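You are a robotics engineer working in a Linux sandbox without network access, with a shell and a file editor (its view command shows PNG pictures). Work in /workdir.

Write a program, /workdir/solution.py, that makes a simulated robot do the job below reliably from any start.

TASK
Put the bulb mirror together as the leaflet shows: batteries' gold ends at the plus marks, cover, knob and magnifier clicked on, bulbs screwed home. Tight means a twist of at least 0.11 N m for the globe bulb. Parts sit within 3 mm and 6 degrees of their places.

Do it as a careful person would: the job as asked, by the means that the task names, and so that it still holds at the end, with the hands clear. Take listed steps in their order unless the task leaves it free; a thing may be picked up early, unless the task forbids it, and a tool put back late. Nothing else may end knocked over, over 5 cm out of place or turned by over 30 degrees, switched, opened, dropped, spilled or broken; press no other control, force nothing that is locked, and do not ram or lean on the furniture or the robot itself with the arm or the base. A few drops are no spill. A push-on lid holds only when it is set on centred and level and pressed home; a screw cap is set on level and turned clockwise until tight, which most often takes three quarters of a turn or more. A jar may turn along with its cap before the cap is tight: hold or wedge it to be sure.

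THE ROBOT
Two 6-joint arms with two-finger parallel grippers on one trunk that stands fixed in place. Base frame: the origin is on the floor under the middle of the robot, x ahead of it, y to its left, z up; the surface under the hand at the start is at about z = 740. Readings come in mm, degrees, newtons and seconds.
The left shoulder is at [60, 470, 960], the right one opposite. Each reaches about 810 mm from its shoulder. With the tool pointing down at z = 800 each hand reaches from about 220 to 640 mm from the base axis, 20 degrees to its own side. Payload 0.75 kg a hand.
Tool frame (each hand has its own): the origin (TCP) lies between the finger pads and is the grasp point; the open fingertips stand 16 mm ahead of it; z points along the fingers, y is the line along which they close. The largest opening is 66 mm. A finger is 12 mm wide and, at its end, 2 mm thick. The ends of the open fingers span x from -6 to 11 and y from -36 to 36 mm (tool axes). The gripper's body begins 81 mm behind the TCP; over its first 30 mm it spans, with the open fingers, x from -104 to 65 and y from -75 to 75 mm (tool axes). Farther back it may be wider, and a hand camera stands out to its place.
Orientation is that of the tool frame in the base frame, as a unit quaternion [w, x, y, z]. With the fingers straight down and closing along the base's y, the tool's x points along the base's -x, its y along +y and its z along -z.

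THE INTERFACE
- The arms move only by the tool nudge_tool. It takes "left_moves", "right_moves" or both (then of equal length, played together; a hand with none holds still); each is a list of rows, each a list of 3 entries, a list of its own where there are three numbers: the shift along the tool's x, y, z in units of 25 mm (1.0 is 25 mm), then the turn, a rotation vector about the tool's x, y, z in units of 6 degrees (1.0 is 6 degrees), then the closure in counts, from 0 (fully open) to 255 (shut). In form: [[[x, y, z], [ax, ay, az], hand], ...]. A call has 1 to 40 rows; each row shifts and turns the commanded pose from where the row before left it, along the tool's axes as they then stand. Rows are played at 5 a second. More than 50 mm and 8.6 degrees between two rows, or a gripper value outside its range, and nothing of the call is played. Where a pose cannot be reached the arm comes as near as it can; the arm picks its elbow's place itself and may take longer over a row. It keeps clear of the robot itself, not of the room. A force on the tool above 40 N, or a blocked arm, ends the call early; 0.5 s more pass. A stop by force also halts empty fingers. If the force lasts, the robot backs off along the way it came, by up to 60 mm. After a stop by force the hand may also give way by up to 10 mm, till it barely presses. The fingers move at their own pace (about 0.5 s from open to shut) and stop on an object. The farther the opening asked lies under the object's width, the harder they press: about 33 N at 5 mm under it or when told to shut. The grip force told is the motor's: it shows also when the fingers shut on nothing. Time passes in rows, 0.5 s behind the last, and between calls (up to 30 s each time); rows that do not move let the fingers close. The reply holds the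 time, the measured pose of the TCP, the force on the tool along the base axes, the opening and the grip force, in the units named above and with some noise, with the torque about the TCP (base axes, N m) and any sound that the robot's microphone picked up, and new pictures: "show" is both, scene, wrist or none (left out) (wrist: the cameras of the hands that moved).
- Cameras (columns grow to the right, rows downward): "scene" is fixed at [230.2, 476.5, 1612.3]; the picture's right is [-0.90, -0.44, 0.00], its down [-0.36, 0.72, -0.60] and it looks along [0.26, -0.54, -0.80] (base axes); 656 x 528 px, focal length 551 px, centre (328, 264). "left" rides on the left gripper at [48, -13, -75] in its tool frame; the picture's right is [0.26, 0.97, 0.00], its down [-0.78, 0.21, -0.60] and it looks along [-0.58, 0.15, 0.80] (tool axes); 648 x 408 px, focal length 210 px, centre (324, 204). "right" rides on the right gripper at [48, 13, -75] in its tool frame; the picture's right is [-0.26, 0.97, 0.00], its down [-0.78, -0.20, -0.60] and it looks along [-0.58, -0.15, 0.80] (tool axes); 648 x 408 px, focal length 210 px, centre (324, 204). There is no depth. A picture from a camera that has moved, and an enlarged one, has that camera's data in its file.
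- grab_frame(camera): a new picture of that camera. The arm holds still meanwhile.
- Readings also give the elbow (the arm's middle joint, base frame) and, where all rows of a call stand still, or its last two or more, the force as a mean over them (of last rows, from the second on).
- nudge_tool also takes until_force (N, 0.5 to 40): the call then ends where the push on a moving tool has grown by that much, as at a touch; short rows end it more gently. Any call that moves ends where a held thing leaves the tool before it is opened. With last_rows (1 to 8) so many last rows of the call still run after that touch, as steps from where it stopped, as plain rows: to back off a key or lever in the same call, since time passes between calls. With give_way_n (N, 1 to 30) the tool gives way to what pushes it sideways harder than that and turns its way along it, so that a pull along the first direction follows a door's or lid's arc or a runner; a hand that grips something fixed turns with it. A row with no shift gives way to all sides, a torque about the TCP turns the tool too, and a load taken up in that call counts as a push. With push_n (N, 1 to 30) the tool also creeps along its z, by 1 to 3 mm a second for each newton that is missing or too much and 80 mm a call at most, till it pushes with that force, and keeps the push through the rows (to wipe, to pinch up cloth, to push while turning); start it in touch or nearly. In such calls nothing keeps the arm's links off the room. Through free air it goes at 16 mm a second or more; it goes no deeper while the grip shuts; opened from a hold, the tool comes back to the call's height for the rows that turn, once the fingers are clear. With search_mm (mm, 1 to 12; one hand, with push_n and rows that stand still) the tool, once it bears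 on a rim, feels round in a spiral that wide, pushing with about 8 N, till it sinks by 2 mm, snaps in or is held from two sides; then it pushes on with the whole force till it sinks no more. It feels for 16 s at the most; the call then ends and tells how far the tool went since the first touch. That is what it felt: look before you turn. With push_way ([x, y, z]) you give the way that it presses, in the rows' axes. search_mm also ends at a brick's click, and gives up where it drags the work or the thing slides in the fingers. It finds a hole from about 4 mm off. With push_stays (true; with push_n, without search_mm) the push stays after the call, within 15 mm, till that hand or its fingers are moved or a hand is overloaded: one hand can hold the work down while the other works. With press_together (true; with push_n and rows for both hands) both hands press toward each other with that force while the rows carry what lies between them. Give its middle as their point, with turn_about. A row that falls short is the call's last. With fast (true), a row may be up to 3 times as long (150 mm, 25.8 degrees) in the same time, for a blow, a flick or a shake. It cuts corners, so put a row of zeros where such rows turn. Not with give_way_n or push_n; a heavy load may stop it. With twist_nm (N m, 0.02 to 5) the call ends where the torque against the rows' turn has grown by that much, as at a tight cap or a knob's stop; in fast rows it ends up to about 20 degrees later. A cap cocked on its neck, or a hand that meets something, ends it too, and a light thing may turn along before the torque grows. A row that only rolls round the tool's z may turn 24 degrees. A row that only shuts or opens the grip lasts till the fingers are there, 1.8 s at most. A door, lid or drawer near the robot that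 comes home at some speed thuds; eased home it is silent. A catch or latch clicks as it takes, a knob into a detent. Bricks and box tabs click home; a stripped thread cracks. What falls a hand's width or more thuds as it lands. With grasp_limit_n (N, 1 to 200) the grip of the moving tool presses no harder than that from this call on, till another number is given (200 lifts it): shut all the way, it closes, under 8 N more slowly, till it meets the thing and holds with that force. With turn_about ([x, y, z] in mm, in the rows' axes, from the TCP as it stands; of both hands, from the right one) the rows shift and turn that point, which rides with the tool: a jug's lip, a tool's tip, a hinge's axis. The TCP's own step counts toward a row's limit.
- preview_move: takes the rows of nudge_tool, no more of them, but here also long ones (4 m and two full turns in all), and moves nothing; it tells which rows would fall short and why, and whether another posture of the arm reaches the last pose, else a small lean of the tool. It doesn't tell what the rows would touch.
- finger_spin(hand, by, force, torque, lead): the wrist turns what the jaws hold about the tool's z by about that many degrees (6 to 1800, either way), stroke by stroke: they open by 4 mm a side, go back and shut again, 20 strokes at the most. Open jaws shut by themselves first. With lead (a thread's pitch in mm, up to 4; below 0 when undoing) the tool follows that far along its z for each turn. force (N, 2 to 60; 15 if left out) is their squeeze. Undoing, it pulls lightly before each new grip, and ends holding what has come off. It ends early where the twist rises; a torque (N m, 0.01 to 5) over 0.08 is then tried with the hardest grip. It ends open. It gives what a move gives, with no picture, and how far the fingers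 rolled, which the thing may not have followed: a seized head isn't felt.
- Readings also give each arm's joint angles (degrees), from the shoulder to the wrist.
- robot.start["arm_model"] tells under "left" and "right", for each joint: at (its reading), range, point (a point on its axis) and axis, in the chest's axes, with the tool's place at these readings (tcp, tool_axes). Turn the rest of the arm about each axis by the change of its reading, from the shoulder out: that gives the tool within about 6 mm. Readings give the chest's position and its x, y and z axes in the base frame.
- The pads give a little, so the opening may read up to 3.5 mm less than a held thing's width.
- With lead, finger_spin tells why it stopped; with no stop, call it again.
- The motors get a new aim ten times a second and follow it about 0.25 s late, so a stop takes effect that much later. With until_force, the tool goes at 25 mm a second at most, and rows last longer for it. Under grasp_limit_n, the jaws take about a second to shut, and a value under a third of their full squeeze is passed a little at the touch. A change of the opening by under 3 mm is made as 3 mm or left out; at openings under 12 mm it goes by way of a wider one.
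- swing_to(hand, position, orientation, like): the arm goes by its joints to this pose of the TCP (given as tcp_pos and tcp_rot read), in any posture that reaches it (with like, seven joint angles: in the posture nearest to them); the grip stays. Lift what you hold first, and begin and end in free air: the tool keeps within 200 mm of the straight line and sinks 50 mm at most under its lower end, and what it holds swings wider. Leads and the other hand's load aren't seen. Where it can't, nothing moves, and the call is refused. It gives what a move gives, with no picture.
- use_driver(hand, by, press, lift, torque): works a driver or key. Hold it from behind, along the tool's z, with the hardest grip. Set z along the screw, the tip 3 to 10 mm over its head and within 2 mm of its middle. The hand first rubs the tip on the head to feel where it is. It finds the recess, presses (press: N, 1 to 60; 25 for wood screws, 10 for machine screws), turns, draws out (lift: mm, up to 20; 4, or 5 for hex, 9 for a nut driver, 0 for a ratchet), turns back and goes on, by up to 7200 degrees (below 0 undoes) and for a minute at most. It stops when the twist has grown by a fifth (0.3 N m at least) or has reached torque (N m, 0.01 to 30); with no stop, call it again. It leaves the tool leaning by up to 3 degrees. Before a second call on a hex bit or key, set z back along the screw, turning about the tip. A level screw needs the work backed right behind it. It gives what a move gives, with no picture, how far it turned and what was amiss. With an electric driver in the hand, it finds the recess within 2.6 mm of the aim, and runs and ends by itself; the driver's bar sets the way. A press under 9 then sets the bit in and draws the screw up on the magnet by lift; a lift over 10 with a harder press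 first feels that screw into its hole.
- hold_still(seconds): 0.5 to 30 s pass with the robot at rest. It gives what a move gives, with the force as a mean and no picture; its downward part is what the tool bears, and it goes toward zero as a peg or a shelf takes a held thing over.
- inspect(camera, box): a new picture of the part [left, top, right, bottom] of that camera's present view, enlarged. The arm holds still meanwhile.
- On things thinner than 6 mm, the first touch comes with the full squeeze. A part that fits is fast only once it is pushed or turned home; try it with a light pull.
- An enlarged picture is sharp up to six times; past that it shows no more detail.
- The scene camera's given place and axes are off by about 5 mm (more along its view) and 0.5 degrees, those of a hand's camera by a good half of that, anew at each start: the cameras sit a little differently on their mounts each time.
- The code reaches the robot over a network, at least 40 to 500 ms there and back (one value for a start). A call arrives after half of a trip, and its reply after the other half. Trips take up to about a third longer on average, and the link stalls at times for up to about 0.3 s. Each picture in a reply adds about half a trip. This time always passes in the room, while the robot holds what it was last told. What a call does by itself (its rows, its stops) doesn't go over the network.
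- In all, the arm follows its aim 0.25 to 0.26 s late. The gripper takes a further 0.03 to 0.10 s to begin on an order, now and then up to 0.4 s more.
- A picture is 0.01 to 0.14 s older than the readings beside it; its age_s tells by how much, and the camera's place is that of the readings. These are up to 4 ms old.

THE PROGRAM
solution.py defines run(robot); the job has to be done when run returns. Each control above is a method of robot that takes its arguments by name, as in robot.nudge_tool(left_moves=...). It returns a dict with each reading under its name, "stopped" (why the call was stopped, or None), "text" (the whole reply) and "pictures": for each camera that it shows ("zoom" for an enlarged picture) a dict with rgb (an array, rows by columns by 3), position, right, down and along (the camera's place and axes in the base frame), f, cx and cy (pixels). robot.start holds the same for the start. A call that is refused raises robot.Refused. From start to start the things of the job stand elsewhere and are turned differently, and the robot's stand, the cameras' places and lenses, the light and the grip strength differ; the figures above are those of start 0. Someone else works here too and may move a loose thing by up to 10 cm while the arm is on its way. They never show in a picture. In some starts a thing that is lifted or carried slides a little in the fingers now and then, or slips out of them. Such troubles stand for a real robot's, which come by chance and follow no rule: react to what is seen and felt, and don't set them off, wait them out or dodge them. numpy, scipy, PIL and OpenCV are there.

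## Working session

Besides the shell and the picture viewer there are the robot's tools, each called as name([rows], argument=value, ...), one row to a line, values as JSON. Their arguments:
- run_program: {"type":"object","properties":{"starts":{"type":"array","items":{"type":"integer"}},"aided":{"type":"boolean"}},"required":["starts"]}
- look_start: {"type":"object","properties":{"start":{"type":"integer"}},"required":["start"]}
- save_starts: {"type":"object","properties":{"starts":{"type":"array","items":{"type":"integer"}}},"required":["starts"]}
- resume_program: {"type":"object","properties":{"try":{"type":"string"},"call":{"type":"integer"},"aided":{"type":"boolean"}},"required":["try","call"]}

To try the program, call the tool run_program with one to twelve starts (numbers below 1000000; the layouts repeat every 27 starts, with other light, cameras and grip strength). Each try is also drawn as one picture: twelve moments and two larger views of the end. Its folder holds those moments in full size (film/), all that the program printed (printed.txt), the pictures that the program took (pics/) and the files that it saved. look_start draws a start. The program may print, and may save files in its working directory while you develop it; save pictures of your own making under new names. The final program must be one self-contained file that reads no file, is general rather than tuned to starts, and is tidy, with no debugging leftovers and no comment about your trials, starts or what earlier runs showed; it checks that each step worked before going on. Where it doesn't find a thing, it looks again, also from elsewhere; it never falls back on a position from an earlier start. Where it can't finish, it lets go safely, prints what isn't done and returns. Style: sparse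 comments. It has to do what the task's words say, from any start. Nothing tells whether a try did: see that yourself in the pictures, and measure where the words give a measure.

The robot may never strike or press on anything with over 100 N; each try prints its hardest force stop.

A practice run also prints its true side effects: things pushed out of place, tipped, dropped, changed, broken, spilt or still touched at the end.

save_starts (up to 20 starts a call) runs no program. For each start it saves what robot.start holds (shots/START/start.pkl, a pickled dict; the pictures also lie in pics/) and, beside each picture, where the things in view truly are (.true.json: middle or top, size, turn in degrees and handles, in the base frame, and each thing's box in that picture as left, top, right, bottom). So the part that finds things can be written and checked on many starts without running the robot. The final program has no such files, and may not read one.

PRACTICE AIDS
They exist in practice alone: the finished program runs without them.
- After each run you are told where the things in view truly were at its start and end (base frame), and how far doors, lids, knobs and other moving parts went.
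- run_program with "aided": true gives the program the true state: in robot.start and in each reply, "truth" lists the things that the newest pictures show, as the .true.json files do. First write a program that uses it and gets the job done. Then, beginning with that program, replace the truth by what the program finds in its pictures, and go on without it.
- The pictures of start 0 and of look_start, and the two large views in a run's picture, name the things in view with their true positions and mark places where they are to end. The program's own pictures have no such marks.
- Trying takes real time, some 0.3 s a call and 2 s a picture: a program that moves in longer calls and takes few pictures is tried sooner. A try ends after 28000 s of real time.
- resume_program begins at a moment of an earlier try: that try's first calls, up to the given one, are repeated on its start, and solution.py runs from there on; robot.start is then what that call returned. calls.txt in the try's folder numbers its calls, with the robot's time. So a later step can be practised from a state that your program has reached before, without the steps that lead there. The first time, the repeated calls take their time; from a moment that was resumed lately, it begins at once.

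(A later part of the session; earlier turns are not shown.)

```bash
cd /workdir && cat src/h_job.py
```

```text
# ---------------------------------------------------------------- the job

# How high over its seat a part passes clear, and how low it has to come to count as having entered.
CLEAR_AT = {BATTERY: 15, COVER: 20, KNOB: 11, MAGNIFIER: 11, BULB: 12}
ENTERED_AT = {BATTERY: 7, COVER: 6, KNOB: 5, MAGNIFIER: 5, BULB: 4}
# Where to aim, ahead and sideways, after so many misses.
HOPS = 1.7 * np.array([(0, 0, 0), (0, 0, 0), (1, 0, 0), (-1, 0, 0), (0, 1, 0), (0, -1, 0)])
# Pushes along the mirror that slide a battery's nub off its terminal, or the cover off the holder's base.
SHOVES = {BATTERY: [-EX], COVER: [EX, -EX, EY, -EY]}
THREAD_PITCH, LAST_ROLL = 2.8, 160


class Job:
    def __init__(self, robot):
        self.rig = Rig(robot)
        self.arms, self.bench = self.rig.arms, Bench(self.rig)
        self.planner = Planner(self.bench)
        self.parking = {arm: self.rig.parking_place(arm) for arm in self.arms}
        self.mirror_known, self.in_reach_for, self.worker = False, None, self.rig.right

    # moving and looking

    def park(self, arms):
        for arm in arms:
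            if norm((self.parking[arm] - arm.frame)[:3, 3]) > 30:
                arm.travel(self.parking[arm], self.bench.relief())

    def move(self, arm, goal, **options):
        self.park([other for other in self.arms if other is not arm])
        self.worker = arm
        return arm.travel(goal, self.bench.relief(), **options)

    def look_from(self, arm, goal):
        return self.rig.look(arm, self.move(arm, goal, rest=2, show="wrist"))

    def look_at(self, arm, tool, away=80):
        """Looks from a little way back of a tool pose."""
        frames = np.array([shift(0, 0, away * up) @ tool @ shift(0, 0, -away * back)
                           for back, up in ((0.85, 0.2), (0.6, 0.45), (0.3, 0.7), (0, 0.9), (0, 0.55))])
        cost = effort(arm, frames, self.bench.relief(), hand_skin(arm.width)) + 0.7 * np.arange(len(frames))
        return self.look_from(arm, frames[cost.argmin() if cost.min() < HOPELESS else -1])

    def look_over(self, arm, place, distance):
        """Looks at all that is round a place."""
        frames, fault = self.rig.viewpoints(arm, place * [1, 1, 0] + circle(110, MIRROR_TOP), distance)
        relief = self.bench.relief()
        fault += 9 * (relief.depths(frames, hand_skin(arm.width), relief.wide)[0] > -45)
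        return self.look_from(arm, frames[fault.argmin()])

    def find_mirror(self):
        """Looks for the mirror anywhere on the table, from above and then from each hand."""
        rig = self.rig
        self.park([arm for arm in self.arms if not arm.load])
        for arm in (None, *([arm for arm in self.arms if arm.load] or self.arms)):
            view = self.look_from(arm, arm.pointing([400, arm.sign * 120, 1010], -EZ)) if arm else rig.overview()
            for guess, _ in sweep(view, mirror_probes(view), MIRROR_TOP, range(0, 360, 10))[:2]:
                rig.expect_mirror(guess, 12)
                close = rig.look(arm) if arm else rig.zoom(None, apply(guess, box((-175, 175), (-140, 140), (0,))))
                close.hide_all(self.bench.fitted_pieces())
                if rig.fit_mirror(close, 0.66) is not None:
                    self.mirror_known, self.in_reach_for = True, None
                    return
        raise Trouble("the mirror was not found")

    def follow_mirror(self, view, least, doubts=(1.5, 12)):
        """Whether a view shows the mirror at or near its known place."""
        view.hide_all(self.bench.fitted_pieces(), 4)
        spread = self.rig.spread.copy()
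        for doubt in doubts:
            self.rig.doubt_mirror(doubt)
            if self.rig.fit_mirror(view, least + 0.005 * doubt) is not None:
                return True
            self.rig.spread = spread.copy()
        return False

    def sight_mirror(self, arm, tool, away=65):
        """Measures the mirror from near a tool pose. Where glare spoils that, a wider view has to bear it out."""
        close = self.look_at(arm, tool, away)
        if self.follow_mirror(close, 0.65):
            return
        if not self.follow_mirror(self.look_over(arm, self.rig.mirror[:3, 3], 220), 0.6):
            self.mirror_known = False
            raise Trouble("the mirror is not where it was")
        self.follow_mirror(self.look_at(arm, tool, away), 0.42, (0.5,))

    def calibrate(self, arm):
        rig, mounts, good = self.rig, [], 0
        for roll, distance in [(0, 290), (60, 220), (130, 220), (0, 195), (-60, 220), (-130, 220), (-30, 250), (30, 250), (0, 270)]:
            frames, fault = rig.viewpoints(arm, apply(rig.mirror, FRAME_EDGE[0][::4]), distance, roll, 20)
            places = frames[:, :3, 3] - rig.mirror[:3, 3]
            fault += 9 * ((places[:, 0] > 10) | (places[:, 2] < 80))
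            reply = self.move(arm, frames[fault.argmin()], rest=2, show="wrist")
            mount, share = mount_by_fingers(arm, rig.hand_view(arm, reply["pictures"][arm.side], masked=False))
            if share > 0.6:
                mounts.append(step_of(inv(arm.given_mount) @ mount))
                arm.mount = arm.given_mount @ moved(np.median(mounts, axis=0))
            good += rig.fit_mirror(rig.look(arm, reply)) is not None
            if good == 6:
                break
        if good < 3 or not mounts:
            self.mirror_known = False
            raise Trouble(f"the {arm.side} hand's camera could not be calibrated")
        arm.calibrated = True

    def loose(self, kind):
        return [part for part in self.bench.loose if part.kind is kind]

    def survey(self, kind=None):
        """Looks the table over: all of it, or till a part of this kind is found."""
        self.bench.sharpness[:] = 0
        for arm in sorted(self.arms, key=lambda arm: arm is not self.worker):
            arm.grip(OPENING)
            for _ in range(4):
                gain, frame = self.planner.lookout(arm)
                if gain < 0.03 or self.loose(kind):
                    break
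                self.bench.observe(self.look_from(arm, frame))
        if not self.loose(kind):
            self.park(self.arms)
            self.bench.observe(self.rig.overview())
        self.bench.chart()

    def search_round(self, arm, place):
        """Looks for loose parts round a place, on the mirror and beside it."""
        arm.lost_at = None
        arm.grip(OPENING)
        view = self.look_over(arm, place, 220)
        if self.bench.on_mirror(place, 100):
            self.follow_mirror(view, 0.65)
            self.bench.observe(view, on_mirror=True)
        self.bench.observe(view)

    def close_fit(self, arm, kind, guess, slack, hidden=()):
        """Fits a part in an enlarged picture. Gives the fit and the view."""
        view = self.rig.zoom(arm, apply(guess, kind.hull + 9 * unit(kind.hull)))
        view.hide_all(hidden)
        near, sought = (kind.fit([view], guess, slack, start) for start in (guess, kind.seek(view, guess, slack)))
        return sought if sought.share > near.share + 0.06 else near, view

    def sight_part(self, arm, part, tool):
        """Measures a loose part from near a tool pose. Tells whether it points another way than it seemed to."""
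        kind, bench, place, axis = part.kind, self.bench, part.place, part.pose[:3, 2]
        arm.grip(OPENING)
        bench.observe(self.look_at(arm, tool), bench.on_mirror(place))
        if part not in bench.loose or part.kind is not kind or norm(part.place - place) > 25:
            raise Trouble(f"the {kind.name} has been moved")
        others = [apply(other.pose, points) for other in bench.loose if other is not part for points, _ in other.kind.pieces]
        slack = perch_slack(kind) if bench.on_mirror(place) else rest_slack(kind, part.pose)
        fit, view = self.close_fit(arm, kind, part.pose, slack, others)
        if fit.share < 0.38:
            bench.loose.remove(part)
            raise Trouble(f"the {kind.name} is not where it was")
        part.pose = find_cap(view, fit.pose) if kind is BULB and fit.pose[2, 2] < 0.9 else fit.pose
        return angle(axis, part.pose[:3, 2]) > 15

    def view_load(self, arm, turn, slip):
        """Measures how the part sits in the hand."""
        load, guess = arm.load, arm.frame @ arm.load.pose
        askew = turn if load.kind is BULB else 1.0
        axes = np.kron(np.eye(2), load.pose[:3, :3])
        slack = axes.T @ spread_of([askew, turn, askew, slip, 0.3, slip]) @ axes
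        fit, view = self.close_fit(arm, load.kind, guess, slack)
        if fit.share > 0.5:
            load.pose = inv(view.tool) @ fit.pose
        if load.kind is BULB:
            frame, score = aim_cap(view, pose(guess[:3, :3], (view.tool @ load.pose)[:3, 3]))
            if score > 1.1:
                load.pose = inv(view.tool) @ frame

    # handling

    def come_down(self, arm, goal, point, clear):
        """Takes exact aim over the goal, and goes down from the clear height till the tool is held up."""
        for _ in range(3):
            self.move(arm, shift(0, 0, clear + 4 * STAGE) @ goal)
            if arm.descend(shift(0, 0, clear) @ goal, point) < 1.1:
                break
        arm.clicked = False
        arm.descend(goal, point, aiming=False)

    def grab(self, arm, grasp, width):
        """Comes down round a thing and grips it."""
        opening = arm.width
        arm.go(shift(0, 0, 4 * STAGE) @ grasp)
        arm.descend(grasp)
        if (arm.frame - grasp)[2, 3] < 3.5:
            arm.grip(0, grasp_limit_n=200)
            if abs(arm.width - width) < 3.5:
                return
            arm.grip(opening)
        arm.rise(35)
        raise Trouble(f"the {arm.side} hand missed its grip")

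    def pull_mirror(self, arm, tools, _):
        """Slides the mirror over the table by one of its empty sockets."""
        tools = inv(self.rig.mirror) @ tools
        before = self.rig.mirror
        arm.grip(gape(KNOB))
        self.sight_mirror(arm, before @ tools[0], 80)
        if norm((self.rig.mirror - before)[:3, 3]) > 10:
            return
        tools = self.rig.mirror @ tools
        self.move(arm, shift(0, 0, 25) @ tools[0])
        self.grab(arm, tools[0], 24)
        start, path = arm.frame, arm.joints_for(tools[1:])
        drag = 8 * unit((tools[-1] - tools[0])[:3, 3])
        ahead = np.array([min(1, n / 4) * arm.torques(q, (0, 0, 0), drag) / STIFFNESS for n, q in enumerate(path, 1)])
        arm.follow(path, ahead)
        arm.relax()
        arm.grip(gape(KNOB))
        self.rig.expect_mirror(arm.frame @ inv(start) @ self.rig.mirror, 10)
        self.sight_mirror(arm, arm.frame, 80)

    def roll_out(self, part, arm, tools):
        """Strokes a bulb with the shut fingers, so that it rolls toward a place where it can be gripped."""
        before = part.place
        if self.sight_part(arm, part, tools[0]):
            raise Trouble("the bulb lies otherwise than it seemed")
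        tools = shift(part.place - before) @ tools
        arm.grip(0)
        self.come_down(arm, tools[0], FINGERTIP, 10)
        arm.go(tools[1], pace=3, rest=2)
        arm.rise(30)
        self.bench.loose.remove(part)
        self.search_round(arm, part.place)

    def fetch(self, step, seat):
        kind, bench = seat.kind, self.bench
        if not self.loose(kind):
            self.survey(kind)
        for arm in self.arms:
            if not self.loose(kind):
                self.search_round(arm, self.rig.mirror[:3, 3])
        if not self.loose(kind):
            raise Trouble(f"no {kind.name} was found")
        cost, arm, part, grasp = self.planner.pickup(seat, self.loose(kind), self.arms)
        stroke = cost > 8 and kind is BULB and self.planner.stroke(part)
        if stroke:
            return self.roll_out(part, *stroke)
        hindered = cost > 11 and not bench.on_mirror(part.place) and bench.wanted(BULB)
        pull = hindered and self.planner.pull_aside(step, seat, self.loose(kind), cost)
        if pull:
            return self.pull_mirror(*pull)
        if len(part.failed_grasps) > 3 or self.planner.stretch(part.place).min() > 760:
            bench.loose.remove(part)
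            raise Trouble(f"the {kind.name} has to be found anew")
        if cost >= HOPELESS - 10:
            arm = self.planner.nearer_arm(part.place)
            way = leanings([heading(part.place - arm.shoulder)], np.array([35]))[0]
            part.failed_grasps.append(arm.pointing(part.place, way, CHANCE.uniform(-30, 30)))
            self.sight_part(arm, part, part.failed_grasps[-1])
            raise Trouble(f"the {kind.name} cannot be gripped as it seemed to lie")
        turned = self.sight_part(arm, part, grasp)
        true_cost, _, _, grasp = self.planner.pickup(seat, [part], [arm])
        part.failed_grasps.append(grasp)
        if true_cost > (8 if turned else max(cost, 6) + 5):
            raise Trouble(f"the {kind.name} lies otherwise than it seemed")
        self.pick_up(arm, part, grasp)

    def pick_up(self, arm, part, grasp):
        kind, bench = part.kind, self.bench
        arm.grip(gape(kind))
        view = self.look_from(arm, shift(0, 0, 30) @ grasp)
        if bench.is_gone(part, view):
            bench.loose.remove(part)
            raise Trouble(f"the {kind.name} has been moved")
        held = inv(grasp) @ upright(part)
        self.grab(arm, self.planner.over_rims(part, grasp), kind.width)
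        held[[0, 2], 3] = (inv(arm.frame) @ part.pose)[[0, 2], 3]
        bench.loose.remove(part)
        arm.load = Part(kind, held)
        arm.rise(35, rest=2)
        self.view_load(arm, 10 if kind is BULB or bench.on_mirror(part.place) else 3, 2)

    def lay_down(self, arm, tool):
        load = arm.load
        self.move(arm, shift(0, 0, 10) @ tool)
        arm.descend(tool, aiming=False)
        arm.let_go(gape(load.kind))
        self.bench.loose.append(Part(load.kind, arm.frame @ load.pose))
        arm.rise(35)

    def insert(self, arm, seat):
        """Sets the held part into its seat, or lays it down to be taken in a better way."""
        kind, load = seat.kind, arm.load

        def plan():
            cost, frames = self.planner.fitting(arm, seat, load.pose[None], self.bench.relief())
            return cost[0] + len(load.failed_grasps), frames[0]

        cost, goal = plan()
        if cost > 5:
            other, spot = self.planner.laying(arm, seat)
            if other < cost or cost >= HOPELESS:
                return self.lay_down(arm, spot)
        self.sight_mirror(arm, goal)
        self.view_load(arm, 6, 2.5)
        cost, goal = plan()
        if cost >= HOPELESS:
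            return
        shoves = [self.rig.mirror[:3, :3] @ way for way in SHOVES.get(kind, [])]
        bias = sum(shoves, np.zeros(3))
        goal = shift(about(EZ, heading(goal[:3, 1]) + 90) @ HOPS[seat.misses % len(HOPS)] - 0.6 * bias) @ goal
        point = apply(load.pose, BULB_TIP * (kind is BULB))

        def held_up():
            return arm.miss(goal, point)[2] > ENTERED_AT[kind] and not arm.clicked

        self.come_down(arm, goal, point, CLEAR_AT[kind])
        arm.bear(goal, point, 2 if kind is BULB else 5)
        for way in shoves:
            if not arm.clicked:
                arm.bear(goal, point, 5, 4.5 * way)
        if held_up():
            arm.bear(goal, point, 4 if kind is BULB else 9)
        if held_up():
            load.failed_grasps.append(goal)
            seat.misses += 1
            arm.rise(25)
            raise Trouble(f"{seat.name} did not enter")
        if kind is not BULB and not arm.clicked:
            arm.bear(goal, point, 13, 5 * bias)
        arm.relax()
        arm.let_go(kind.width + 10)
        seat.filled, seat.arm, seat.tool, seat.presses = True, arm, inv(self.rig.mirror) @ goal, 0
        arm.rise(25)
        seat.clicked = arm.clicked and kind is not BULB

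    def inspect_seat(self, arm, seat, tool):
        """The pose of the part in this seat, against its right one. One that is askew or gone is taken for loose again."""
        arm.grip(OPENING)
        self.sight_mirror(arm, tool)
        kind, place = seat.kind, self.rig.mirror @ seat.pose
        if kind is BULB:
            fit, _ = self.close_fit(arm, kind, shift(0, 0, LOOSE_FIT / 2) @ place, (3, 3, 2, 1.5, 1.5, 4), self.bench.fitted_pieces(but=[seat]))
        else:
            fit, _ = self.close_fit(arm, kind, shift(0, 0, 0 if seat.clicked else 2) @ place, perch_slack(kind))
        miss = inv(place) @ fit.pose
        askew = norm(miss[:2, 3]) > 5 if kind is BULB else norm(miss[:2, 3]) > 3 or angle(miss[:3, 2], EZ) > 7 or seat.presses > 1
        if not seat.clicked and (fit.share < 0.4 or askew):
            seat.filled, seat.misses = False, seat.misses + 1
            if fit.share < 0.4:
                arm.lost_at = place[:3, 3]
            else:
                self.bench.loose.append(Part(kind, fit.pose, blur=0.1))
            raise Trouble(f"{seat.name} does not sit right")
        return miss

    def press_home(self, seat):
        """Presses on the part with the shut fingers, harder and harder, till it clicks."""
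        arm, kind = seat.arm, seat.kind
        if not seat.clicked:
            top = self.rig.mirror @ seat.pose @ shift(0, 0, kind.hull[:, 2].max())
            tool = pose((self.rig.mirror @ seat.tool)[:3, :3], top[:3, 3]) @ shift(-FINGERTIP)
            arm.grip(0)
            self.come_down(arm, tool, FINGERTIP, 8)
            for force in (10, 16, 21, 25, 29, 33):
                if arm.clicked or arm.bear(tool, FINGERTIP, force, rest=1)["stopped"] or norm(arm.read("wrist_force")) > 33:
                    break
            arm.rise(25)
            seat.clicked, seat.presses = arm.clicked, seat.presses + 1
        self.inspect_seat(arm, seat, self.rig.mirror @ seat.tool)
        if not seat.clicked:
            raise Trouble(f"{seat.name} did not click")
        seat.done = True

    def screw_home(self, seat, arm, way):
        """Rolls the bulb down with a light grip, stroke by stroke, and tightens it."""
        centre = self.planner.entry(seat)[:3, 3]

        def tool(roll):
            return arm.pointing(centre, way, roll) @ shift(0, 0, -8)

        def easy_roll(rolls, sweep):
            # With the closing line in the plane of the tool's lean, the pads neither tip the bulb nor add a twist.
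            return max(rolls, key=lambda roll: abs(tool(roll + sweep / 2)[2, 1]) - abs(roll - arm.q[5]) / 4000)

        def take(roll, force):
            arm.renew_aim()
            arm.roll(roll - arm.q[5], rest=1)
            fit, _ = self.close_fit(arm, BULB, shift(centre), (1, 1, 1, 4, 4, 2), self.bench.fitted_pieces(but=[seat]))
            if fit.share > 0.6:
                centre[:] = fit.pose[:3, 3]
            if arm.descend(tool(roll)) > 1.5:
                arm.descend(tool(roll))
            arm.grip(0, grasp_limit_n=force)
            if abs(arm.width - BULB.width) > 3.5:
                raise Trouble(f"{seat.name} could not be gripped")

        def tighten():
            take(easy_roll(range(-140, 111, 10), 36), 20)
            stop = arm.roll(36, pace=4, rest=3, twist_nm=0.33)["stopped"]
            tight = "torque" in stop if stop else -arm.read("wrist_torque") @ arm.frame[:3, 2] > 0.22
            arm.grip(48)
            return tight

        height = np.clip(self.inspect_seat(arm, seat, tool(-60))[2, 3], 0, LOOSE_FIT)
        centre[:] = apply(self.rig.mirror @ seat.pose, height * EZ)
        first = easy_roll(range(-150, -89, 5), 60)
        arm.grip(48)
        self.move(arm, shift(0, 0, 6) @ tool(first))
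        for _ in range(8):
            take(first, 9)
            stop = arm.roll(LAST_ROLL - first, 24 if height > 2.5 else 14, twist_nm=0.07 + 0.1 * norm(way[:2]))["stopped"]
            sunk = THREAD_PITCH * (arm.q[5] - first) / 360
            height, centre[2] = height - sunk, centre[2] - sunk
            arm.grip(48)
            if (stop or height < -1) and tighten():
                seat.done = self.inspect_seat(arm, seat, tool(np.clip(arm.q[5], -90, 90)))[2, 3] < 3.5
                break
        if not seat.done:
            raise Trouble(f"{seat.name} did not screw home")

    # the order of work

    def advance(self, step):
        """Does the next thing that this step needs."""
        if not self.mirror_known:
            return self.find_mirror()
        for arm in self.arms:
            if not arm.calibrated:
                return self.calibrate(arm)
        if not self.bench.charted:
            return self.survey()
        seat = max((seat for seat in step if not seat.done),
                   key=lambda seat: (seat.filled, self.planner.stretch(self.planner.entry(seat)[:3, 3]).min()))
        for arm in self.arms:
            if arm.load:
                return self.insert(arm, seat)
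            if arm.lost_at is not None:
                return self.search_round(arm, arm.lost_at)
        pull = self.in_reach_for is not step and self.planner.pull_into_reach(step)
        if pull:
            return self.pull_mirror(*pull)
        screwing = seat.kind is BULB and self.planner.screwing(seat)
        if screwing is None:
            self.in_reach_for = None
            raise Trouble(f"{seat.name} is out of reach")
        self.in_reach_for = step
        if not seat.filled:
            return self.fetch(step, seat)
        return self.screw_home(seat, *screwing) if screwing else self.press_home(seat)

    def complete(self, step):
        troubles = 0
        for _ in range(30 + 20 * len(step)):
            if all(seat.done for seat in step) or troubles > 9 + 5 * len(step):
                break
            try:
                self.advance(step)
            except (Trouble, self.rig.robot.Refused) as trouble:
                print(f"{trouble}; trying again")
                troubles += 1
                self.free_hands()
        return all(seat.done for seat in step)

    def free_hands(self):
        for arm in self.arms:
            if arm.closure == 255 and not arm.load:
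                arm.grip(arm.width + 12)

    def withdraw(self):
        for arm in sorted(self.arms, key=lambda arm: arm is not self.worker):
            for _ in range(3):
                try:
                    if arm.load:
                        self.lay_down(arm, self.planner.laying(arm)[1])
                    self.park([arm])
                    break
                except (Trouble, self.rig.robot.Refused) as trouble:
                    print(trouble)

    def work(self):
        for step in self.bench.steps:
            if not self.complete(step):
                break
        self.withdraw()
        left = [seat.name for seat in self.bench.seats if not seat.done]
        print("Not done: " + ", ".join(left) if left else "The bulb mirror is put together.")


def run(robot):
    Job(robot).work()
```

run_program(starts=[44,45,47,27,34,36,37,38,28,43,58,52], aided=true)

```text
start 44: the program ran to its end; ended at 1343 s after 801 calls; force stops 0; side effects: none; picture: runs/031_start44/film.png
truly, at the start (base frame, mm): bulb mirror middle [592.0, -103.0, 762.0], turned -91.0 degrees; battery middle [669.0, 279.0, 752.0], turned 61.0 degrees; battery middle [396.0, 219.0, 747.0], turned -49.0 degrees; battery cover middle [470.0, 215.0, 756.0], turned -90.0 degrees; dimmer knob middle [482.0, -352.0, 753.0], turned 77.0 degrees; round magnifier middle [454.0, -441.0, 755.0], turned 179.0 degrees; globe bulb middle [603.0, 302.0, 760.0], turned -43.0 degrees; globe bulb middle [582.0, 226.0, 760.0], turned -153.0 degrees; globe bulb middle [637.0, 98.0, 758.0], turned -35.0 degrees; globe bulb middle [622.0, -277.0, 755.0], turned 56.0 degrees; globe bulb middle [610.0, -439.0, 775.0], turned -106.0 degrees; globe bulb middle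 [601.0, -524.0, 760.0], turned 120.0 degrees; battery tray middle [565.0, 215.0, 749.0], turned -90.0 degrees
truly, at the end (base frame, mm): bulb mirror middle [435.0, -57.0, 762.0], turned -94.0 degrees; battery cover middle [345.0, -20.0, 777.0], turned -94.0 degrees; dimmer knob middle [337.0, -135.0, 774.0], turned 142.0 degrees; round magnifier middle [416.0, -99.0, 777.0], turned -126.0 degrees; globe bulb middle [468.0, 59.0, 797.0], turned 151.0 degrees; globe bulb middle [533.0, 55.0, 797.0], turned 173.0 degrees; globe bulb middle [387.0, -172.0, 797.0], turned 132.0 degrees; globe bulb middle [452.0, -176.0, 797.0], turned 83.0 degrees; globe bulb middle [403.0, 64.0, 797.0], turned -75.0 degrees; globe bulb middle [517.0, -180.0, 797.0], turned 142.0 degrees; bulb tray middle [567.0, -426.0, 749.0], turned -106.0 degrees
the bulb lies otherwise than it seemed; trying again
The bulb mirror is put together.

start 45: the program ran to its end; ended at 1454 s after 843 calls; force stops 0; side effects: none; picture: runs/031_start45/film.png
truly, at the start (base frame, mm): bulb mirror middle [492.0, -129.0, 762.0], turned -96.0 degrees; battery middle [521.0, 343.0, 747.0], turned 38.0 degrees; battery middle [370.0, 72.0, 747.0], turned -24.0 degrees; battery cover middle [420.0, 215.0, 756.0], turned -90.0 degrees; dimmer knob middle [374.0, -380.0, 753.0], turned 14.0 degrees; round magnifier middle [355.0, -500.0, 755.0], turned 178.0 degrees; globe bulb middle [560.0, 280.0, 775.0], turned -90.0 degrees; globe bulb middle [522.0, 216.0, 760.0], turned 52.0 degrees; globe bulb middle [503.0, 72.0, 755.0], turned -37.0 degrees; globe bulb middle [498.0, -374.0, 775.0], turned -87.0 degrees; globe bulb middle [470.0, -440.0, 760.0], turned -46.0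 degrees; globe bulb middle [504.0, -563.0, 755.0], turned -144.0 degrees; battery tray middle [515.0, 215.0, 749.0], turned -90.0 degrees; bulb tray middle [457.0, -441.0, 749.0], turned -87.0 degrees
truly, at the end (base frame, mm): bulb mirror middle [387.0, -136.0, 762.0], turned -97.0 degrees; battery cover middle [299.0, -95.0, 777.0], turned -97.0 degrees; dimmer knob middle [285.0, -209.0, 774.0], turned -5.0 degrees; round magnifier middle [365.0, -178.0, 777.0], turned -140.0 degrees; globe bulb middle [491.0, -31.0, 797.0], turned -148.0 degrees; globe bulb middle [426.0, -23.0, 797.0], turned 168.0 degrees; globe bulb middle [362.0, -14.0, 797.0], turned 138.0 degrees; globe bulb middle [461.0, -265.0, 797.0], turned -85.0 degrees; globe bulb middle [397.0, -257.0, 797.0], turned 144.0 degrees; globe bulb middle [332.0, -249.0, 797.0], turned 148.0 degrees; bulb tray middle [455.0, -442.0, 749.0], turned -87.0 degrees; battery tray middle [514.0, 216.0, 749.0], turned -90.0 degrees; blue pyjama top middle [693.0, 529.0, 776.0], its own corners (two of the hem, then the upper outer ends) [[614.0, 525.0, 745.0], [686.0, 533.0, 745.0], [742.0, 431.0, 745.0], [638.0, 606.0, 745.0]], the middle of its top edge [777.0, 506.0, 749.0], 20% lying open; wash tub middle [690.0, 520.0, 785.0], turned -90.0 degrees
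the battery has been moved; trying again
battery 2 does not sit right; trying again
battery 2 does not sit right; trying again
The bulb mirror is put together.

start 47: the program ran to its end; ended at 1645 s after 832 calls; force stops 0; side effects: none; picture: runs/031_start47/film.png
truly, at the start (base frame, mm): bulb mirror middle [597.0, -102.0, 762.0], turned -90.0 degrees; battery middle [409.0, 190.0, 747.0], turned -162.0 degrees; battery middle [415.0, 82.0, 747.0], turned 13.0 degrees; battery cover middle [518.0, 233.0, 756.0], turned -91.0 degrees; dimmer knob middle [464.0, -349.0, 753.0], turned -123.0 degrees; round magnifier middle [523.0, -483.0, 755.0], turned 17.0 degrees; globe bulb middle [599.0, 372.0, 755.0], turned 128.0 degrees; globe bulb middle [583.0, 264.0, 760.0], turned -100.0 degrees; globe bulb middle [607.0, 173.0, 760.0], turned 154.0 degrees; globe bulb middle [583.0, -322.0, 761.0], turned -23.0 degrees; globe bulb middle [611.0, -404.0, 775.0], turned -90.0 degrees; globe bulb middle [670.0, -556.0, 755.0], turned -44.0 degrees; battery tray middle [613.0, 230.0, 749.0], turned -91.0 degrees
truly, at the end (base frame, mm): bulb mirror middle [437.0, -43.0, 762.0], turned -89.0 degrees; battery cover middle [344.0, -15.0, 777.0], turned -89.0 degrees; dimmer knob middle [347.0, -130.0, 774.0], turned -71.0 degrees; round magnifier middle [422.0, -87.0, 777.0], turned -33.0 degrees; globe bulb middle [399.0, -162.0, 797.0], turned -12.0 degrees; globe bulb middle [524.0, 77.0, 797.0], turned 164.0 degrees; globe bulb middle [464.0, -160.0, 797.0], turned 132.0 degrees; globe bulb middle [529.0, -159.0, 797.0], turned -132.0 degrees; globe bulb middle [459.0, 76.0, 797.0], turned -94.0 degrees; globe bulb middle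 [394.0, 74.0, 797.0], turned -104.0 degrees; bulb tray middle [566.0, -405.0, 749.0], turned -90.0 degrees
the left hand missed its grip; trying again
The bulb mirror is put together.

start 27: the program ran to its end; ended at 1376 s after 731 calls; force stops 0; side effects: none; picture: runs/031_start27/film.png
truly, at the start (base frame, mm): bulb mirror middle [525.0, -100.0, 762.0], turned -90.0 degrees; battery middle [347.0, 133.0, 747.0], turned -170.0 degrees; battery middle [491.0, 73.0, 747.0], turned 1.0 degrees; battery cover middle [437.0, 219.0, 756.0], turned 106.0 degrees; dimmer knob middle [386.0, -294.0, 748.0], turned -58.0 degrees; round magnifier middle [506.0, -521.0, 755.0], turned 7.0 degrees; globe bulb middle [526.0, 309.0, 762.0], turned 63.0 degrees; globe bulb middle [595.0, 297.0, 760.0], turned 105.0 degrees; globe bulb middle [587.0, 152.0, 775.0], turned -85.0 degrees; globe bulb middle [543.0, -378.0, 760.0], turned -85.0 degrees; globe bulb middle [521.0, -449.0, 760.0], turned -173.0 degrees; globe bulb middle [580.0, -515.0, 775.0], turned -85.0 degrees; battery tray middle [536.0, 213.0, 749.0], turned -85.0 degrees
truly, at the end (base frame, mm): bulb mirror middle [382.0, -71.0, 762.0], turned -106.0 degrees; battery cover middle [303.0, -17.0, 777.0], turned -106.0 degrees; dimmer knob middle [270.0, -127.0, 774.0], turned -24.0 degrees; round magnifier middle [355.0, -109.0, 777.0], turned 20.0 degrees; globe bulb middle [440.0, 35.0, 797.0], turned 139.0 degrees; globe bulb middle [377.0, 53.0, 797.0], turned 119.0 degrees; globe bulb middle [502.0, 16.0, 797.0], turned -112.0 degrees; globe bulb middle [311.0, -173.0, 797.0], turned -148.0 degrees; globe bulb middle [373.0, -192.0, 797.0], turned 168.0 degrees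; globe bulb middle [436.0, -210.0, 797.0], turned -40.0 degrees; battery tray middle [536.0, 213.0, 749.0], turned -85.0 degrees; blue pyjama top middle [693.0, 529.0, 776.0], its own corners (two of the hem, then the upper outer ends) [[614.0, 525.0, 745.0], [686.0, 533.0, 745.0], [742.0, 431.0, 745.0], [638.0, 606.0, 745.0]], the middle of its top edge [777.0, 506.0, 749.0], 20% lying open
The bulb mirror is put together.

start 34: the program ran to its end; ended at 1423 s after 792 calls; force stops 0; side effects: none; picture: runs/031_start34/film.png
truly, at the start (base frame, mm): bulb mirror middle [525.0, -100.0, 762.0], turned -112.0 degrees; battery middle [461.0, 357.0, 747.0], turned 150.0 degrees; battery middle [343.0, 162.0, 747.0], turned -145.0 degrees; battery cover middle [420.0, 215.0, 756.0], turned -90.0 degrees; dimmer knob middle [468.0, -328.0, 753.0], turned 30.0 degrees; round magnifier middle [416.0, -470.0, 755.0], turned -30.0 degrees; globe bulb middle [602.0, 282.0, 760.0], turned -180.0 degrees; globe bulb middle [533.0, 209.0, 765.0], turned -172.0 degrees; globe bulb middle [579.0, 134.0, 760.0], turned -107.0 degrees; globe bulb middle [576.0, -370.0, 760.0], turned -80.0 degrees; globe bulb middle [558.0, -410.0, 775.0], turned -88.0 degrees; globe bulb middle [628.0, -456.0, 761.0], turned 65.0 degrees; battery tray middle [515.0, 215.0, 749.0], turned -90.0 degrees; bulb tray middle [513.0, -412.0, 749.0], turned -88.0 degrees
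truly, at the end (base frame, mm): bulb mirror middle [392.0, -63.0, 762.0], turned -90.0 degrees; battery cover middle [301.0, -32.0, 777.0], turned -90.0 degrees; dimmer knob middle [300.0, -147.0, 774.0], turned -3.0 degrees; round magnifier middle [376.0, -107.0, 777.0], turned 21.0 degrees; globe bulb middle [353.0, 55.0, 797.0], turned 131.0 degrees; globe bulb middle [483.0, 54.0, 797.0], turned 119.0 degrees; globe bulb middle [351.0, -181.0, 797.0], turned 20.0 degrees; globe bulb middle [416.0, -181.0, 797.0], turned -44.0 degrees; globe bulb middle [418.0, 55.0, 797.0], turned -85.0 degrees; globe bulb middle [481.0, -182.0, 797.0], turned -86.0 degrees; bulb tray middle [513.0, -412.0, 749.0], turned -88.0 degrees; battery tray middle [513.0, 216.0, 749.0], turned -90.0 degrees
right bulb 1 did not enter; trying again
the bulb has been moved; trying again
The bulb mirror is put together.

start 36: the program ran to its end; ended at 1424 s after 858 calls; force stops 0; side effects: none; picture: runs/031_start36/film.png
truly, at the start (base frame, mm): bulb mirror middle [557.0, -49.0, 762.0], turned -88.0 degrees; battery middle [513.0, 255.0, 752.0], turned -51.0 degrees; battery middle [353.0, 180.0, 747.0], turned -127.0 degrees; battery cover middle [445.0, 265.0, 756.0], turned -98.0 degrees; dimmer knob middle [501.0, -242.0, 748.0], turned 133.0 degrees; round magnifier middle [506.0, -497.0, 755.0], turned -45.0 degrees; globe bulb middle [599.0, 336.0, 766.0], turned 74.0 degrees; globe bulb middle [584.0, 245.0, 775.0], turned -98.0 degrees; globe bulb middle [533.0, 201.0, 760.0], turned 86.0 degrees; globe bulb middle [574.0, -309.0, 760.0], turned 105.0 degrees; globe bulb middle [605.0, -394.0, 764.0], turned 23.0 degrees; globe bulb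 middle [752.0, -459.0, 755.0], turned 131.0 degrees; battery tray middle [539.0, 252.0, 749.0], turned -98.0 degrees
truly, at the end (base frame, mm): bulb mirror middle [401.0, -40.0, 762.0], turned -92.0 degrees; battery cover middle [310.0, -7.0, 777.0], turned -91.0 degrees; dimmer knob middle [306.0, -122.0, 774.0], turned 151.0 degrees; round magnifier middle [383.0, -84.0, 777.0], turned 83.0 degrees; globe bulb middle [364.0, 79.0, 797.0], turned 110.0 degrees; globe bulb middle [494.0, 75.0, 797.0], turned -136.0 degrees; globe bulb middle [429.0, 77.0, 797.0], turned 174.0 degrees; globe bulb middle [422.0, -159.0, 797.0], turned -126.0 degrees; globe bulb middle [487.0, -161.0, 797.0], turned -176.0 degrees; globe bulb middle [357.0, -157.0, 797.0], turned 103.0 degrees; bulb tray middle [531.0, -409.0, 749.0], turned -76.0 degrees; battery tray middle [539.0, 252.0, 749.0], turned -98.0 degrees
right bulb 2 did not enter; trying again
The bulb mirror is put together.

start 37: the program ran to its end; ended at 1576 s after 814 calls; force stops 0; side effects: none; picture: runs/031_start37/film.png
truly, at the start (base frame, mm): bulb mirror middle [575.0, -100.0, 762.0], turned -90.0 degrees; battery middle [466.0, 91.0, 747.0], turned -32.0 degrees; battery middle [394.0, 234.0, 747.0], turned -139.0 degrees; battery cover middle [470.0, 215.0, 756.0], turned -90.0 degrees; dimmer knob middle [503.0, -288.0, 748.0], turned 38.0 degrees; round magnifier middle [483.0, -483.0, 755.0], turned -89.0 degrees; globe bulb middle [617.0, 306.0, 761.0], turned -164.0 degrees; globe bulb middle [610.0, 215.0, 775.0], turned -90.0 degrees; globe bulb middle [635.0, 131.0, 761.0], turned -61.0 degrees; globe bulb middle [578.0, -347.0, 762.0], turned -21.0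 degrees; globe bulb middle [587.0, -441.0, 775.0], turned -89.0 degrees; globe bulb middle [609.0, -482.0, 760.0], turned 79.0 degrees; battery tray middle [565.0, 215.0, 749.0], turned -90.0 degrees
truly, at the end (base frame, mm): bulb mirror middle [446.0, -58.0, 762.0], turned -86.0 degrees; battery cover middle [352.0, -35.0, 777.0], turned -86.0 degrees; dimmer knob middle [361.0, -149.0, 774.0], turned 63.0 degrees; round magnifier middle [434.0, -103.0, 777.0], turned -45.0 degrees; globe bulb middle [398.0, 57.0, 797.0], turned 152.0 degrees; globe bulb middle [527.0, 67.0, 797.0], turned -106.0 degrees; globe bulb middle [415.0, -178.0, 797.0], turned 163.0 degrees; globe bulb middle [545.0, -169.0, 797.0], turned -80.0 degrees; globe bulb middle [462.0, 62.0, 797.0], turned -13.0 degrees; globe bulb middle [480.0, -173.0, 797.0], turned -90.0 degrees; bulb tray middle [541.0, -442.0, 749.0], turned -89.0 degrees
the bulb has been moved; trying again
the bulb has been moved; trying again
the bulb lies otherwise than it seemed; trying again
The bulb mirror is put together.

start 38: the program ran to its end; ended at 1615 s after 925 calls; force stops 0; side effects: none; picture: runs/031_start38/film.png
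truly, at the start (base frame, mm): bulb mirror middle [552.0, -123.0, 762.0], turned 8.0 degrees; battery middle [405.0, 143.0, 747.0], turned 31.0 degrees; battery middle [446.0, 70.0, 747.0], turned -152.0 degrees; battery cover middle [470.0, 215.0, 756.0], turned -90.0 degrees; dimmer knob middle [459.0, -356.0, 753.0], turned -15.0 degrees; round magnifier middle [508.0, -547.0, 750.0], turned -173.0 degrees; globe bulb middle [645.0, 287.0, 760.0], turned 161.0 degrees; globe bulb middle [553.0, 237.0, 760.0], turned 105.0 degrees; globe bulb middle [582.0, 118.0, 762.0], turned -167.0 degrees; globe bulb middle [559.0, -345.0, 775.0], turned -80.0 degrees; globe bulb middle [606.0, -411.0, 760.0], turned 54.0 degrees; globe bulb middle [543.0, -476.0, 760.0], turned -62.0 degrees; battery tray middle [565.0, 215.0, 749.0], turned -90.0 degrees; bulb tray middle [526.0, -417.0, 749.0], turned -80.0 degrees
truly, at the end (base frame, mm): bulb mirror middle [459.0, -168.0, 762.0], turned 7.0 degrees; battery cover middle [441.0, -263.0, 777.0], turned -173.0 degrees; dimmer knob middle [555.0, -249.0, 774.0], turned -78.0 degrees; round magnifier middle [505.0, -178.0, 777.0], turned -56.0 degrees; globe bulb middle [581.0, -193.0, 797.0], turned 81.0 degrees; globe bulb middle [573.0, -129.0, 797.0], turned 172.0 degrees; globe bulb middle [565.0, -64.0, 797.0], turned 122.0 degrees; globe bulb middle [331.0, -93.0, 797.0], turned -83.0 degrees; globe bulb middle [347.0, -222.0, 797.0], turned -62.0 degrees; globe bulb middle [339.0, -158.0, 797.0], turned -135.0 degrees; bulb tray middle [525.0, -417.0, 749.0], turned -80.0 degrees
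battery 2 does not sit right; trying again
the battery slipped out of the right hand; trying again
right bulb 1 could not be gripped; trying again
The bulb mirror is put together.

start 28: the program ran to its end; ended at 1428 s after 846 calls; force stops 0; side effects: none; picture: runs/031_start28/film.png
truly, at the start (base frame, mm): bulb mirror middle [523.0, -117.0, 762.0], turned -88.0 degrees; battery middle [341.0, 103.0, 747.0], turned 105.0 degrees; battery middle [488.0, 329.0, 747.0], turned -24.0 degrees; battery cover middle [441.0, 201.0, 756.0], turned -88.0 degrees; dimmer knob middle [463.0, -359.0, 753.0], turned -36.0 degrees; round magnifier middle [436.0, -557.0, 750.0], turned -30.0 degrees; globe bulb middle [754.0, 319.0, 755.0], turned -142.0 degrees; globe bulb middle [608.0, 217.0, 765.0], turned 13.0 degrees; globe bulb middle [577.0, 60.0, 755.0], turned -92.0 degrees; globe bulb middle [508.0, -345.0, 760.0], turned -154.0 degrees; globe bulb middle [477.0, -421.0, 760.0], turned -144.0 degrees; globe bulb middle [647.0, -609.0, 755.0], turned 68.0 degrees; bulb tray middle [501.0, -413.0, 749.0], turned -90.0 degrees; battery tray middle [536.0, 204.0, 749.0], turned -88.0 degrees
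truly, at the end (base frame, mm): bulb mirror middle [412.0, -106.0, 762.0], turned -124.0 degrees; battery cover middle [352.0, -29.0, 777.0], turned 56.0 degrees; dimmer knob middle [288.0, -124.0, 774.0], turned -21.0 degrees; round magnifier middle [374.0, -133.0, 777.0], turned 90.0 degrees; globe bulb middle [313.0, -181.0, 797.0], turned 104.0 degrees; globe bulb middle [366.0, -217.0, 797.0], turned 8.0 degrees; globe bulb middle [445.0, 15.0, 797.0], turned -49.0 degrees; globe bulb middle [553.0, -58.0, 797.0], turned 125.0 degrees; globe bulb middle [499.0, -22.0, 797.0], turned -147.0 degrees; globe bulb middle [420.0, -254.0, 797.0], turned -119.0 degrees; bulb tray middle [501.0, -413.0, 749.0], turned -90.0 degrees; blue pyjama top middle [693.0, 531.0, 776.0], its own corners (two of the hem, then the upper outer ends) [[614.0, 526.0, 745.0], [686.0, 534.0, 745.0], [742.0, 432.0, 745.0], [638.0, 608.0, 745.0]], the middle of its top edge [777.0, 508.0, 749.0], 20% lying open; battery tray middle [535.0, 204.0, 749.0], turned -88.0 degrees; wash tub middle [690.0, 521.0, 785.0], turned -90.0 degrees
the left hand missed its grip; trying again
The bulb mirror is put together.

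start 43: the program ran to its end; ended at 1266 s after 780 calls; force stops 0; side effects: none; picture: runs/031_start43/film.png
truly, at the start (base frame, mm): bulb mirror middle [501.0, -134.0, 762.0], turned 177.0 degrees; battery middle [407.0, 72.0, 747.0], turned 124.0 degrees; battery middle [498.0, 243.0, 752.0], turned 160.0 degrees; battery cover middle [430.0, 230.0, 756.0], turned -90.0 degrees; dimmer knob middle [433.0, -372.0, 753.0], turned 33.0 degrees; round magnifier middle [371.0, -542.0, 750.0], turned -80.0 degrees; globe bulb middle [719.0, 323.0, 755.0], turned -121.0 degrees; globe bulb middle [579.0, 207.0, 760.0], turned -2.0 degrees; globe bulb middle [554.0, 82.0, 755.0], turned 112.0 degrees; globe bulb middle [551.0, -330.0, 761.0], turned -51.0 degrees; globe bulb middle [569.0, -411.0, 775.0], turned -92.0 degrees; globe bulb middle [562.0, -563.0, 755.0], turned -60.0 degrees; battery tray middle [525.0, 230.0, 749.0], turned -90.0 degrees; bulb tray middle [524.0, -409.0, 749.0], turned -92.0 degrees
truly, at the end (base frame, mm): bulb mirror middle [391.0, -95.0, 761.0], turned -180.0 degrees; battery cover middle [421.0, -3.0, 776.0], turned -180.0 degrees; dimmer knob middle [306.0, -3.0, 772.0], turned 72.0 degrees; round magnifier middle [347.0, -79.0, 775.0], turned -41.0 degrees; globe bulb middle [274.0, -186.0, 795.0], turned 36.0 degrees; globe bulb middle [273.0, -56.0, 795.0], turned 105.0 degrees; globe bulb middle [273.0, -121.0, 795.0], turned 134.0 degrees; globe bulb middle [510.0, -185.0, 797.0], turned 175.0 degrees; globe bulb middle [509.0, -55.0, 797.0], turned -92.0 degrees; globe bulb middle [509.0, -120.0, 797.0], turned -165.0 degrees; bulb tray middle [524.0, -409.0, 749.0], turned -92.0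 degrees; battery tray middle [525.0, 230.0, 749.0], turned -90.0 degrees; blue pyjama top middle [693.0, 529.0, 776.0], its own corners (two of the hem, then the upper outer ends) [[614.0, 525.0, 745.0], [686.0, 533.0, 745.0], [742.0, 431.0, 745.0], [638.0, 606.0, 745.0]], the middle of its top edge [777.0, 506.0, 749.0], 20% lying open; wash tub middle [690.0, 520.0, 785.0], turned -90.0 degrees
The bulb mirror is put together.

start 58: the program ran to its end; ended at 1277 s after 812 calls; force stops 0; side effects: none; picture: runs/031_start58/film.png
truly, at the start (base frame, mm): bulb mirror middle [538.0, -70.0, 762.0], turned 87.0 degrees; battery middle [342.0, 87.0, 747.0], turned -156.0 degrees; battery middle [493.0, 233.0, 752.0], turned 151.0 degrees; battery cover middle [427.0, 230.0, 756.0], turned -90.0 degrees; dimmer knob middle [486.0, -352.0, 753.0], turned -78.0 degrees; round magnifier middle [373.0, -529.0, 750.0], turned 53.0 degrees; globe bulb middle [547.0, 314.0, 760.0], turned -35.0 degrees; globe bulb middle [660.0, 292.0, 759.0], turned 37.0 degrees; globe bulb middle [539.0, 158.0, 760.0], turned 112.0 degrees; globe bulb middle [541.0, -350.0, 775.0], turned -78.0 degrees; globe bulb middle [529.0, -427.0, 760.0], turned -12.0 degrees; globe bulb middle [587.0, -550.0, 755.0], turned -119.0 degrees; battery tray middle [522.0, 230.0, 749.0], turned -90.0 degrees; bulb tray middle [511.0, -423.0, 749.0], turned -78.0 degrees
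truly, at the end (base frame, mm): bulb mirror middle [386.0, -141.0, 762.0], turned 87.0 degrees; battery cover middle [477.0, -176.0, 777.0], turned -93.0 degrees; dimmer knob middle [483.0, -61.0, 774.0], turned 9.0 degrees; round magnifier middle [405.0, -98.0, 777.0], turned 99.0 degrees; globe bulb middle [433.0, -25.0, 797.0], turned 143.0 degrees; globe bulb middle [304.0, -18.0, 797.0], turned 132.0 degrees; globe bulb middle [368.0, -21.0, 797.0], turned 161.0 degrees; globe bulb middle [419.0, -261.0, 797.0], turned -132.0 degrees; globe bulb middle [355.0, -257.0, 797.0], turned -177.0 degrees; globe bulb middle [290.0, -253.0, 797.0], turned -97.0 degrees; bulb tray middle [511.0, -423.0, 749.0], turned -78.0 degrees; battery tray middle [521.0, 230.0, 749.0], turned -90.0 degrees; blue pyjama top middle [693.0, 529.0, 776.0], its own corners (two of the hem, then the upper outer ends) [[614.0, 525.0, 745.0], [686.0, 533.0, 745.0], [742.0, 431.0, 745.0], [638.0, 606.0, 745.0]], the middle of its top edge [777.0, 506.0, 749.0], 20% lying open; wash tub middle [690.0, 520.0, 785.0], turned -90.0 degrees
The bulb mirror is put together.

start 52: the program ran to its end; ended at 1350 s after 716 calls; force stops 0; side effects: none; picture: runs/031_start52/film.png
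truly, at the start (base frame, mm): bulb mirror middle [525.0, -50.0, 762.0], turned -90.0 degrees; battery middle [496.0, 406.0, 747.0], turned -51.0 degrees; battery middle [360.0, 122.0, 747.0], turned 159.0 degrees; battery cover middle [432.0, 281.0, 756.0], turned -94.0 degrees; dimmer knob middle [481.0, -325.0, 753.0], turned 110.0 degrees; round magnifier middle [414.0, -402.0, 755.0], turned -155.0 degrees; globe bulb middle [655.0, 348.0, 762.0], turned -47.0 degrees; globe bulb middle [571.0, 270.0, 775.0], turned -94.0 degrees; globe bulb middle [566.0, 205.0, 775.0], turned -94.0 degrees; globe bulb middle [513.0, -222.0, 755.0], turned 95.0 degrees; globe bulb middle [560.0, -365.0, 775.0], turned -90.0 degrees; globe bulb middle [637.0, -448.0, 762.0], turned -37.0 degrees; bulb tray middle [515.0, -365.0, 749.0], turned -90.0 degrees
truly, at the end (base frame, mm): bulb mirror middle [460.0, -25.0, 762.0], turned -86.0 degrees; battery cover middle [366.0, -1.0, 777.0], turned -86.0 degrees; dimmer knob middle [374.0, -116.0, 774.0], turned 143.0 degrees; round magnifier middle [447.0, -70.0, 777.0], turned -108.0 degrees; globe bulb middle [413.0, 90.0, 797.0], turned 57.0 degrees; globe bulb middle [477.0, 94.0, 797.0], turned -156.0 degrees; globe bulb middle [542.0, 99.0, 797.0], turned 27.0 degrees; globe bulb middle [428.0, -145.0, 797.0], turned -51.0 degrees; globe bulb middle [558.0, -137.0, 797.0], turned -97.0 degrees; globe bulb middle [493.0, -141.0, 797.0], turned -138.0 degrees; bulb tray middle [515.0, -365.0, 749.0], turned -90.0 degrees; battery tray middle [525.0, 275.0, 749.0], turned -95.0 degrees
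The bulb mirror is put together.
```

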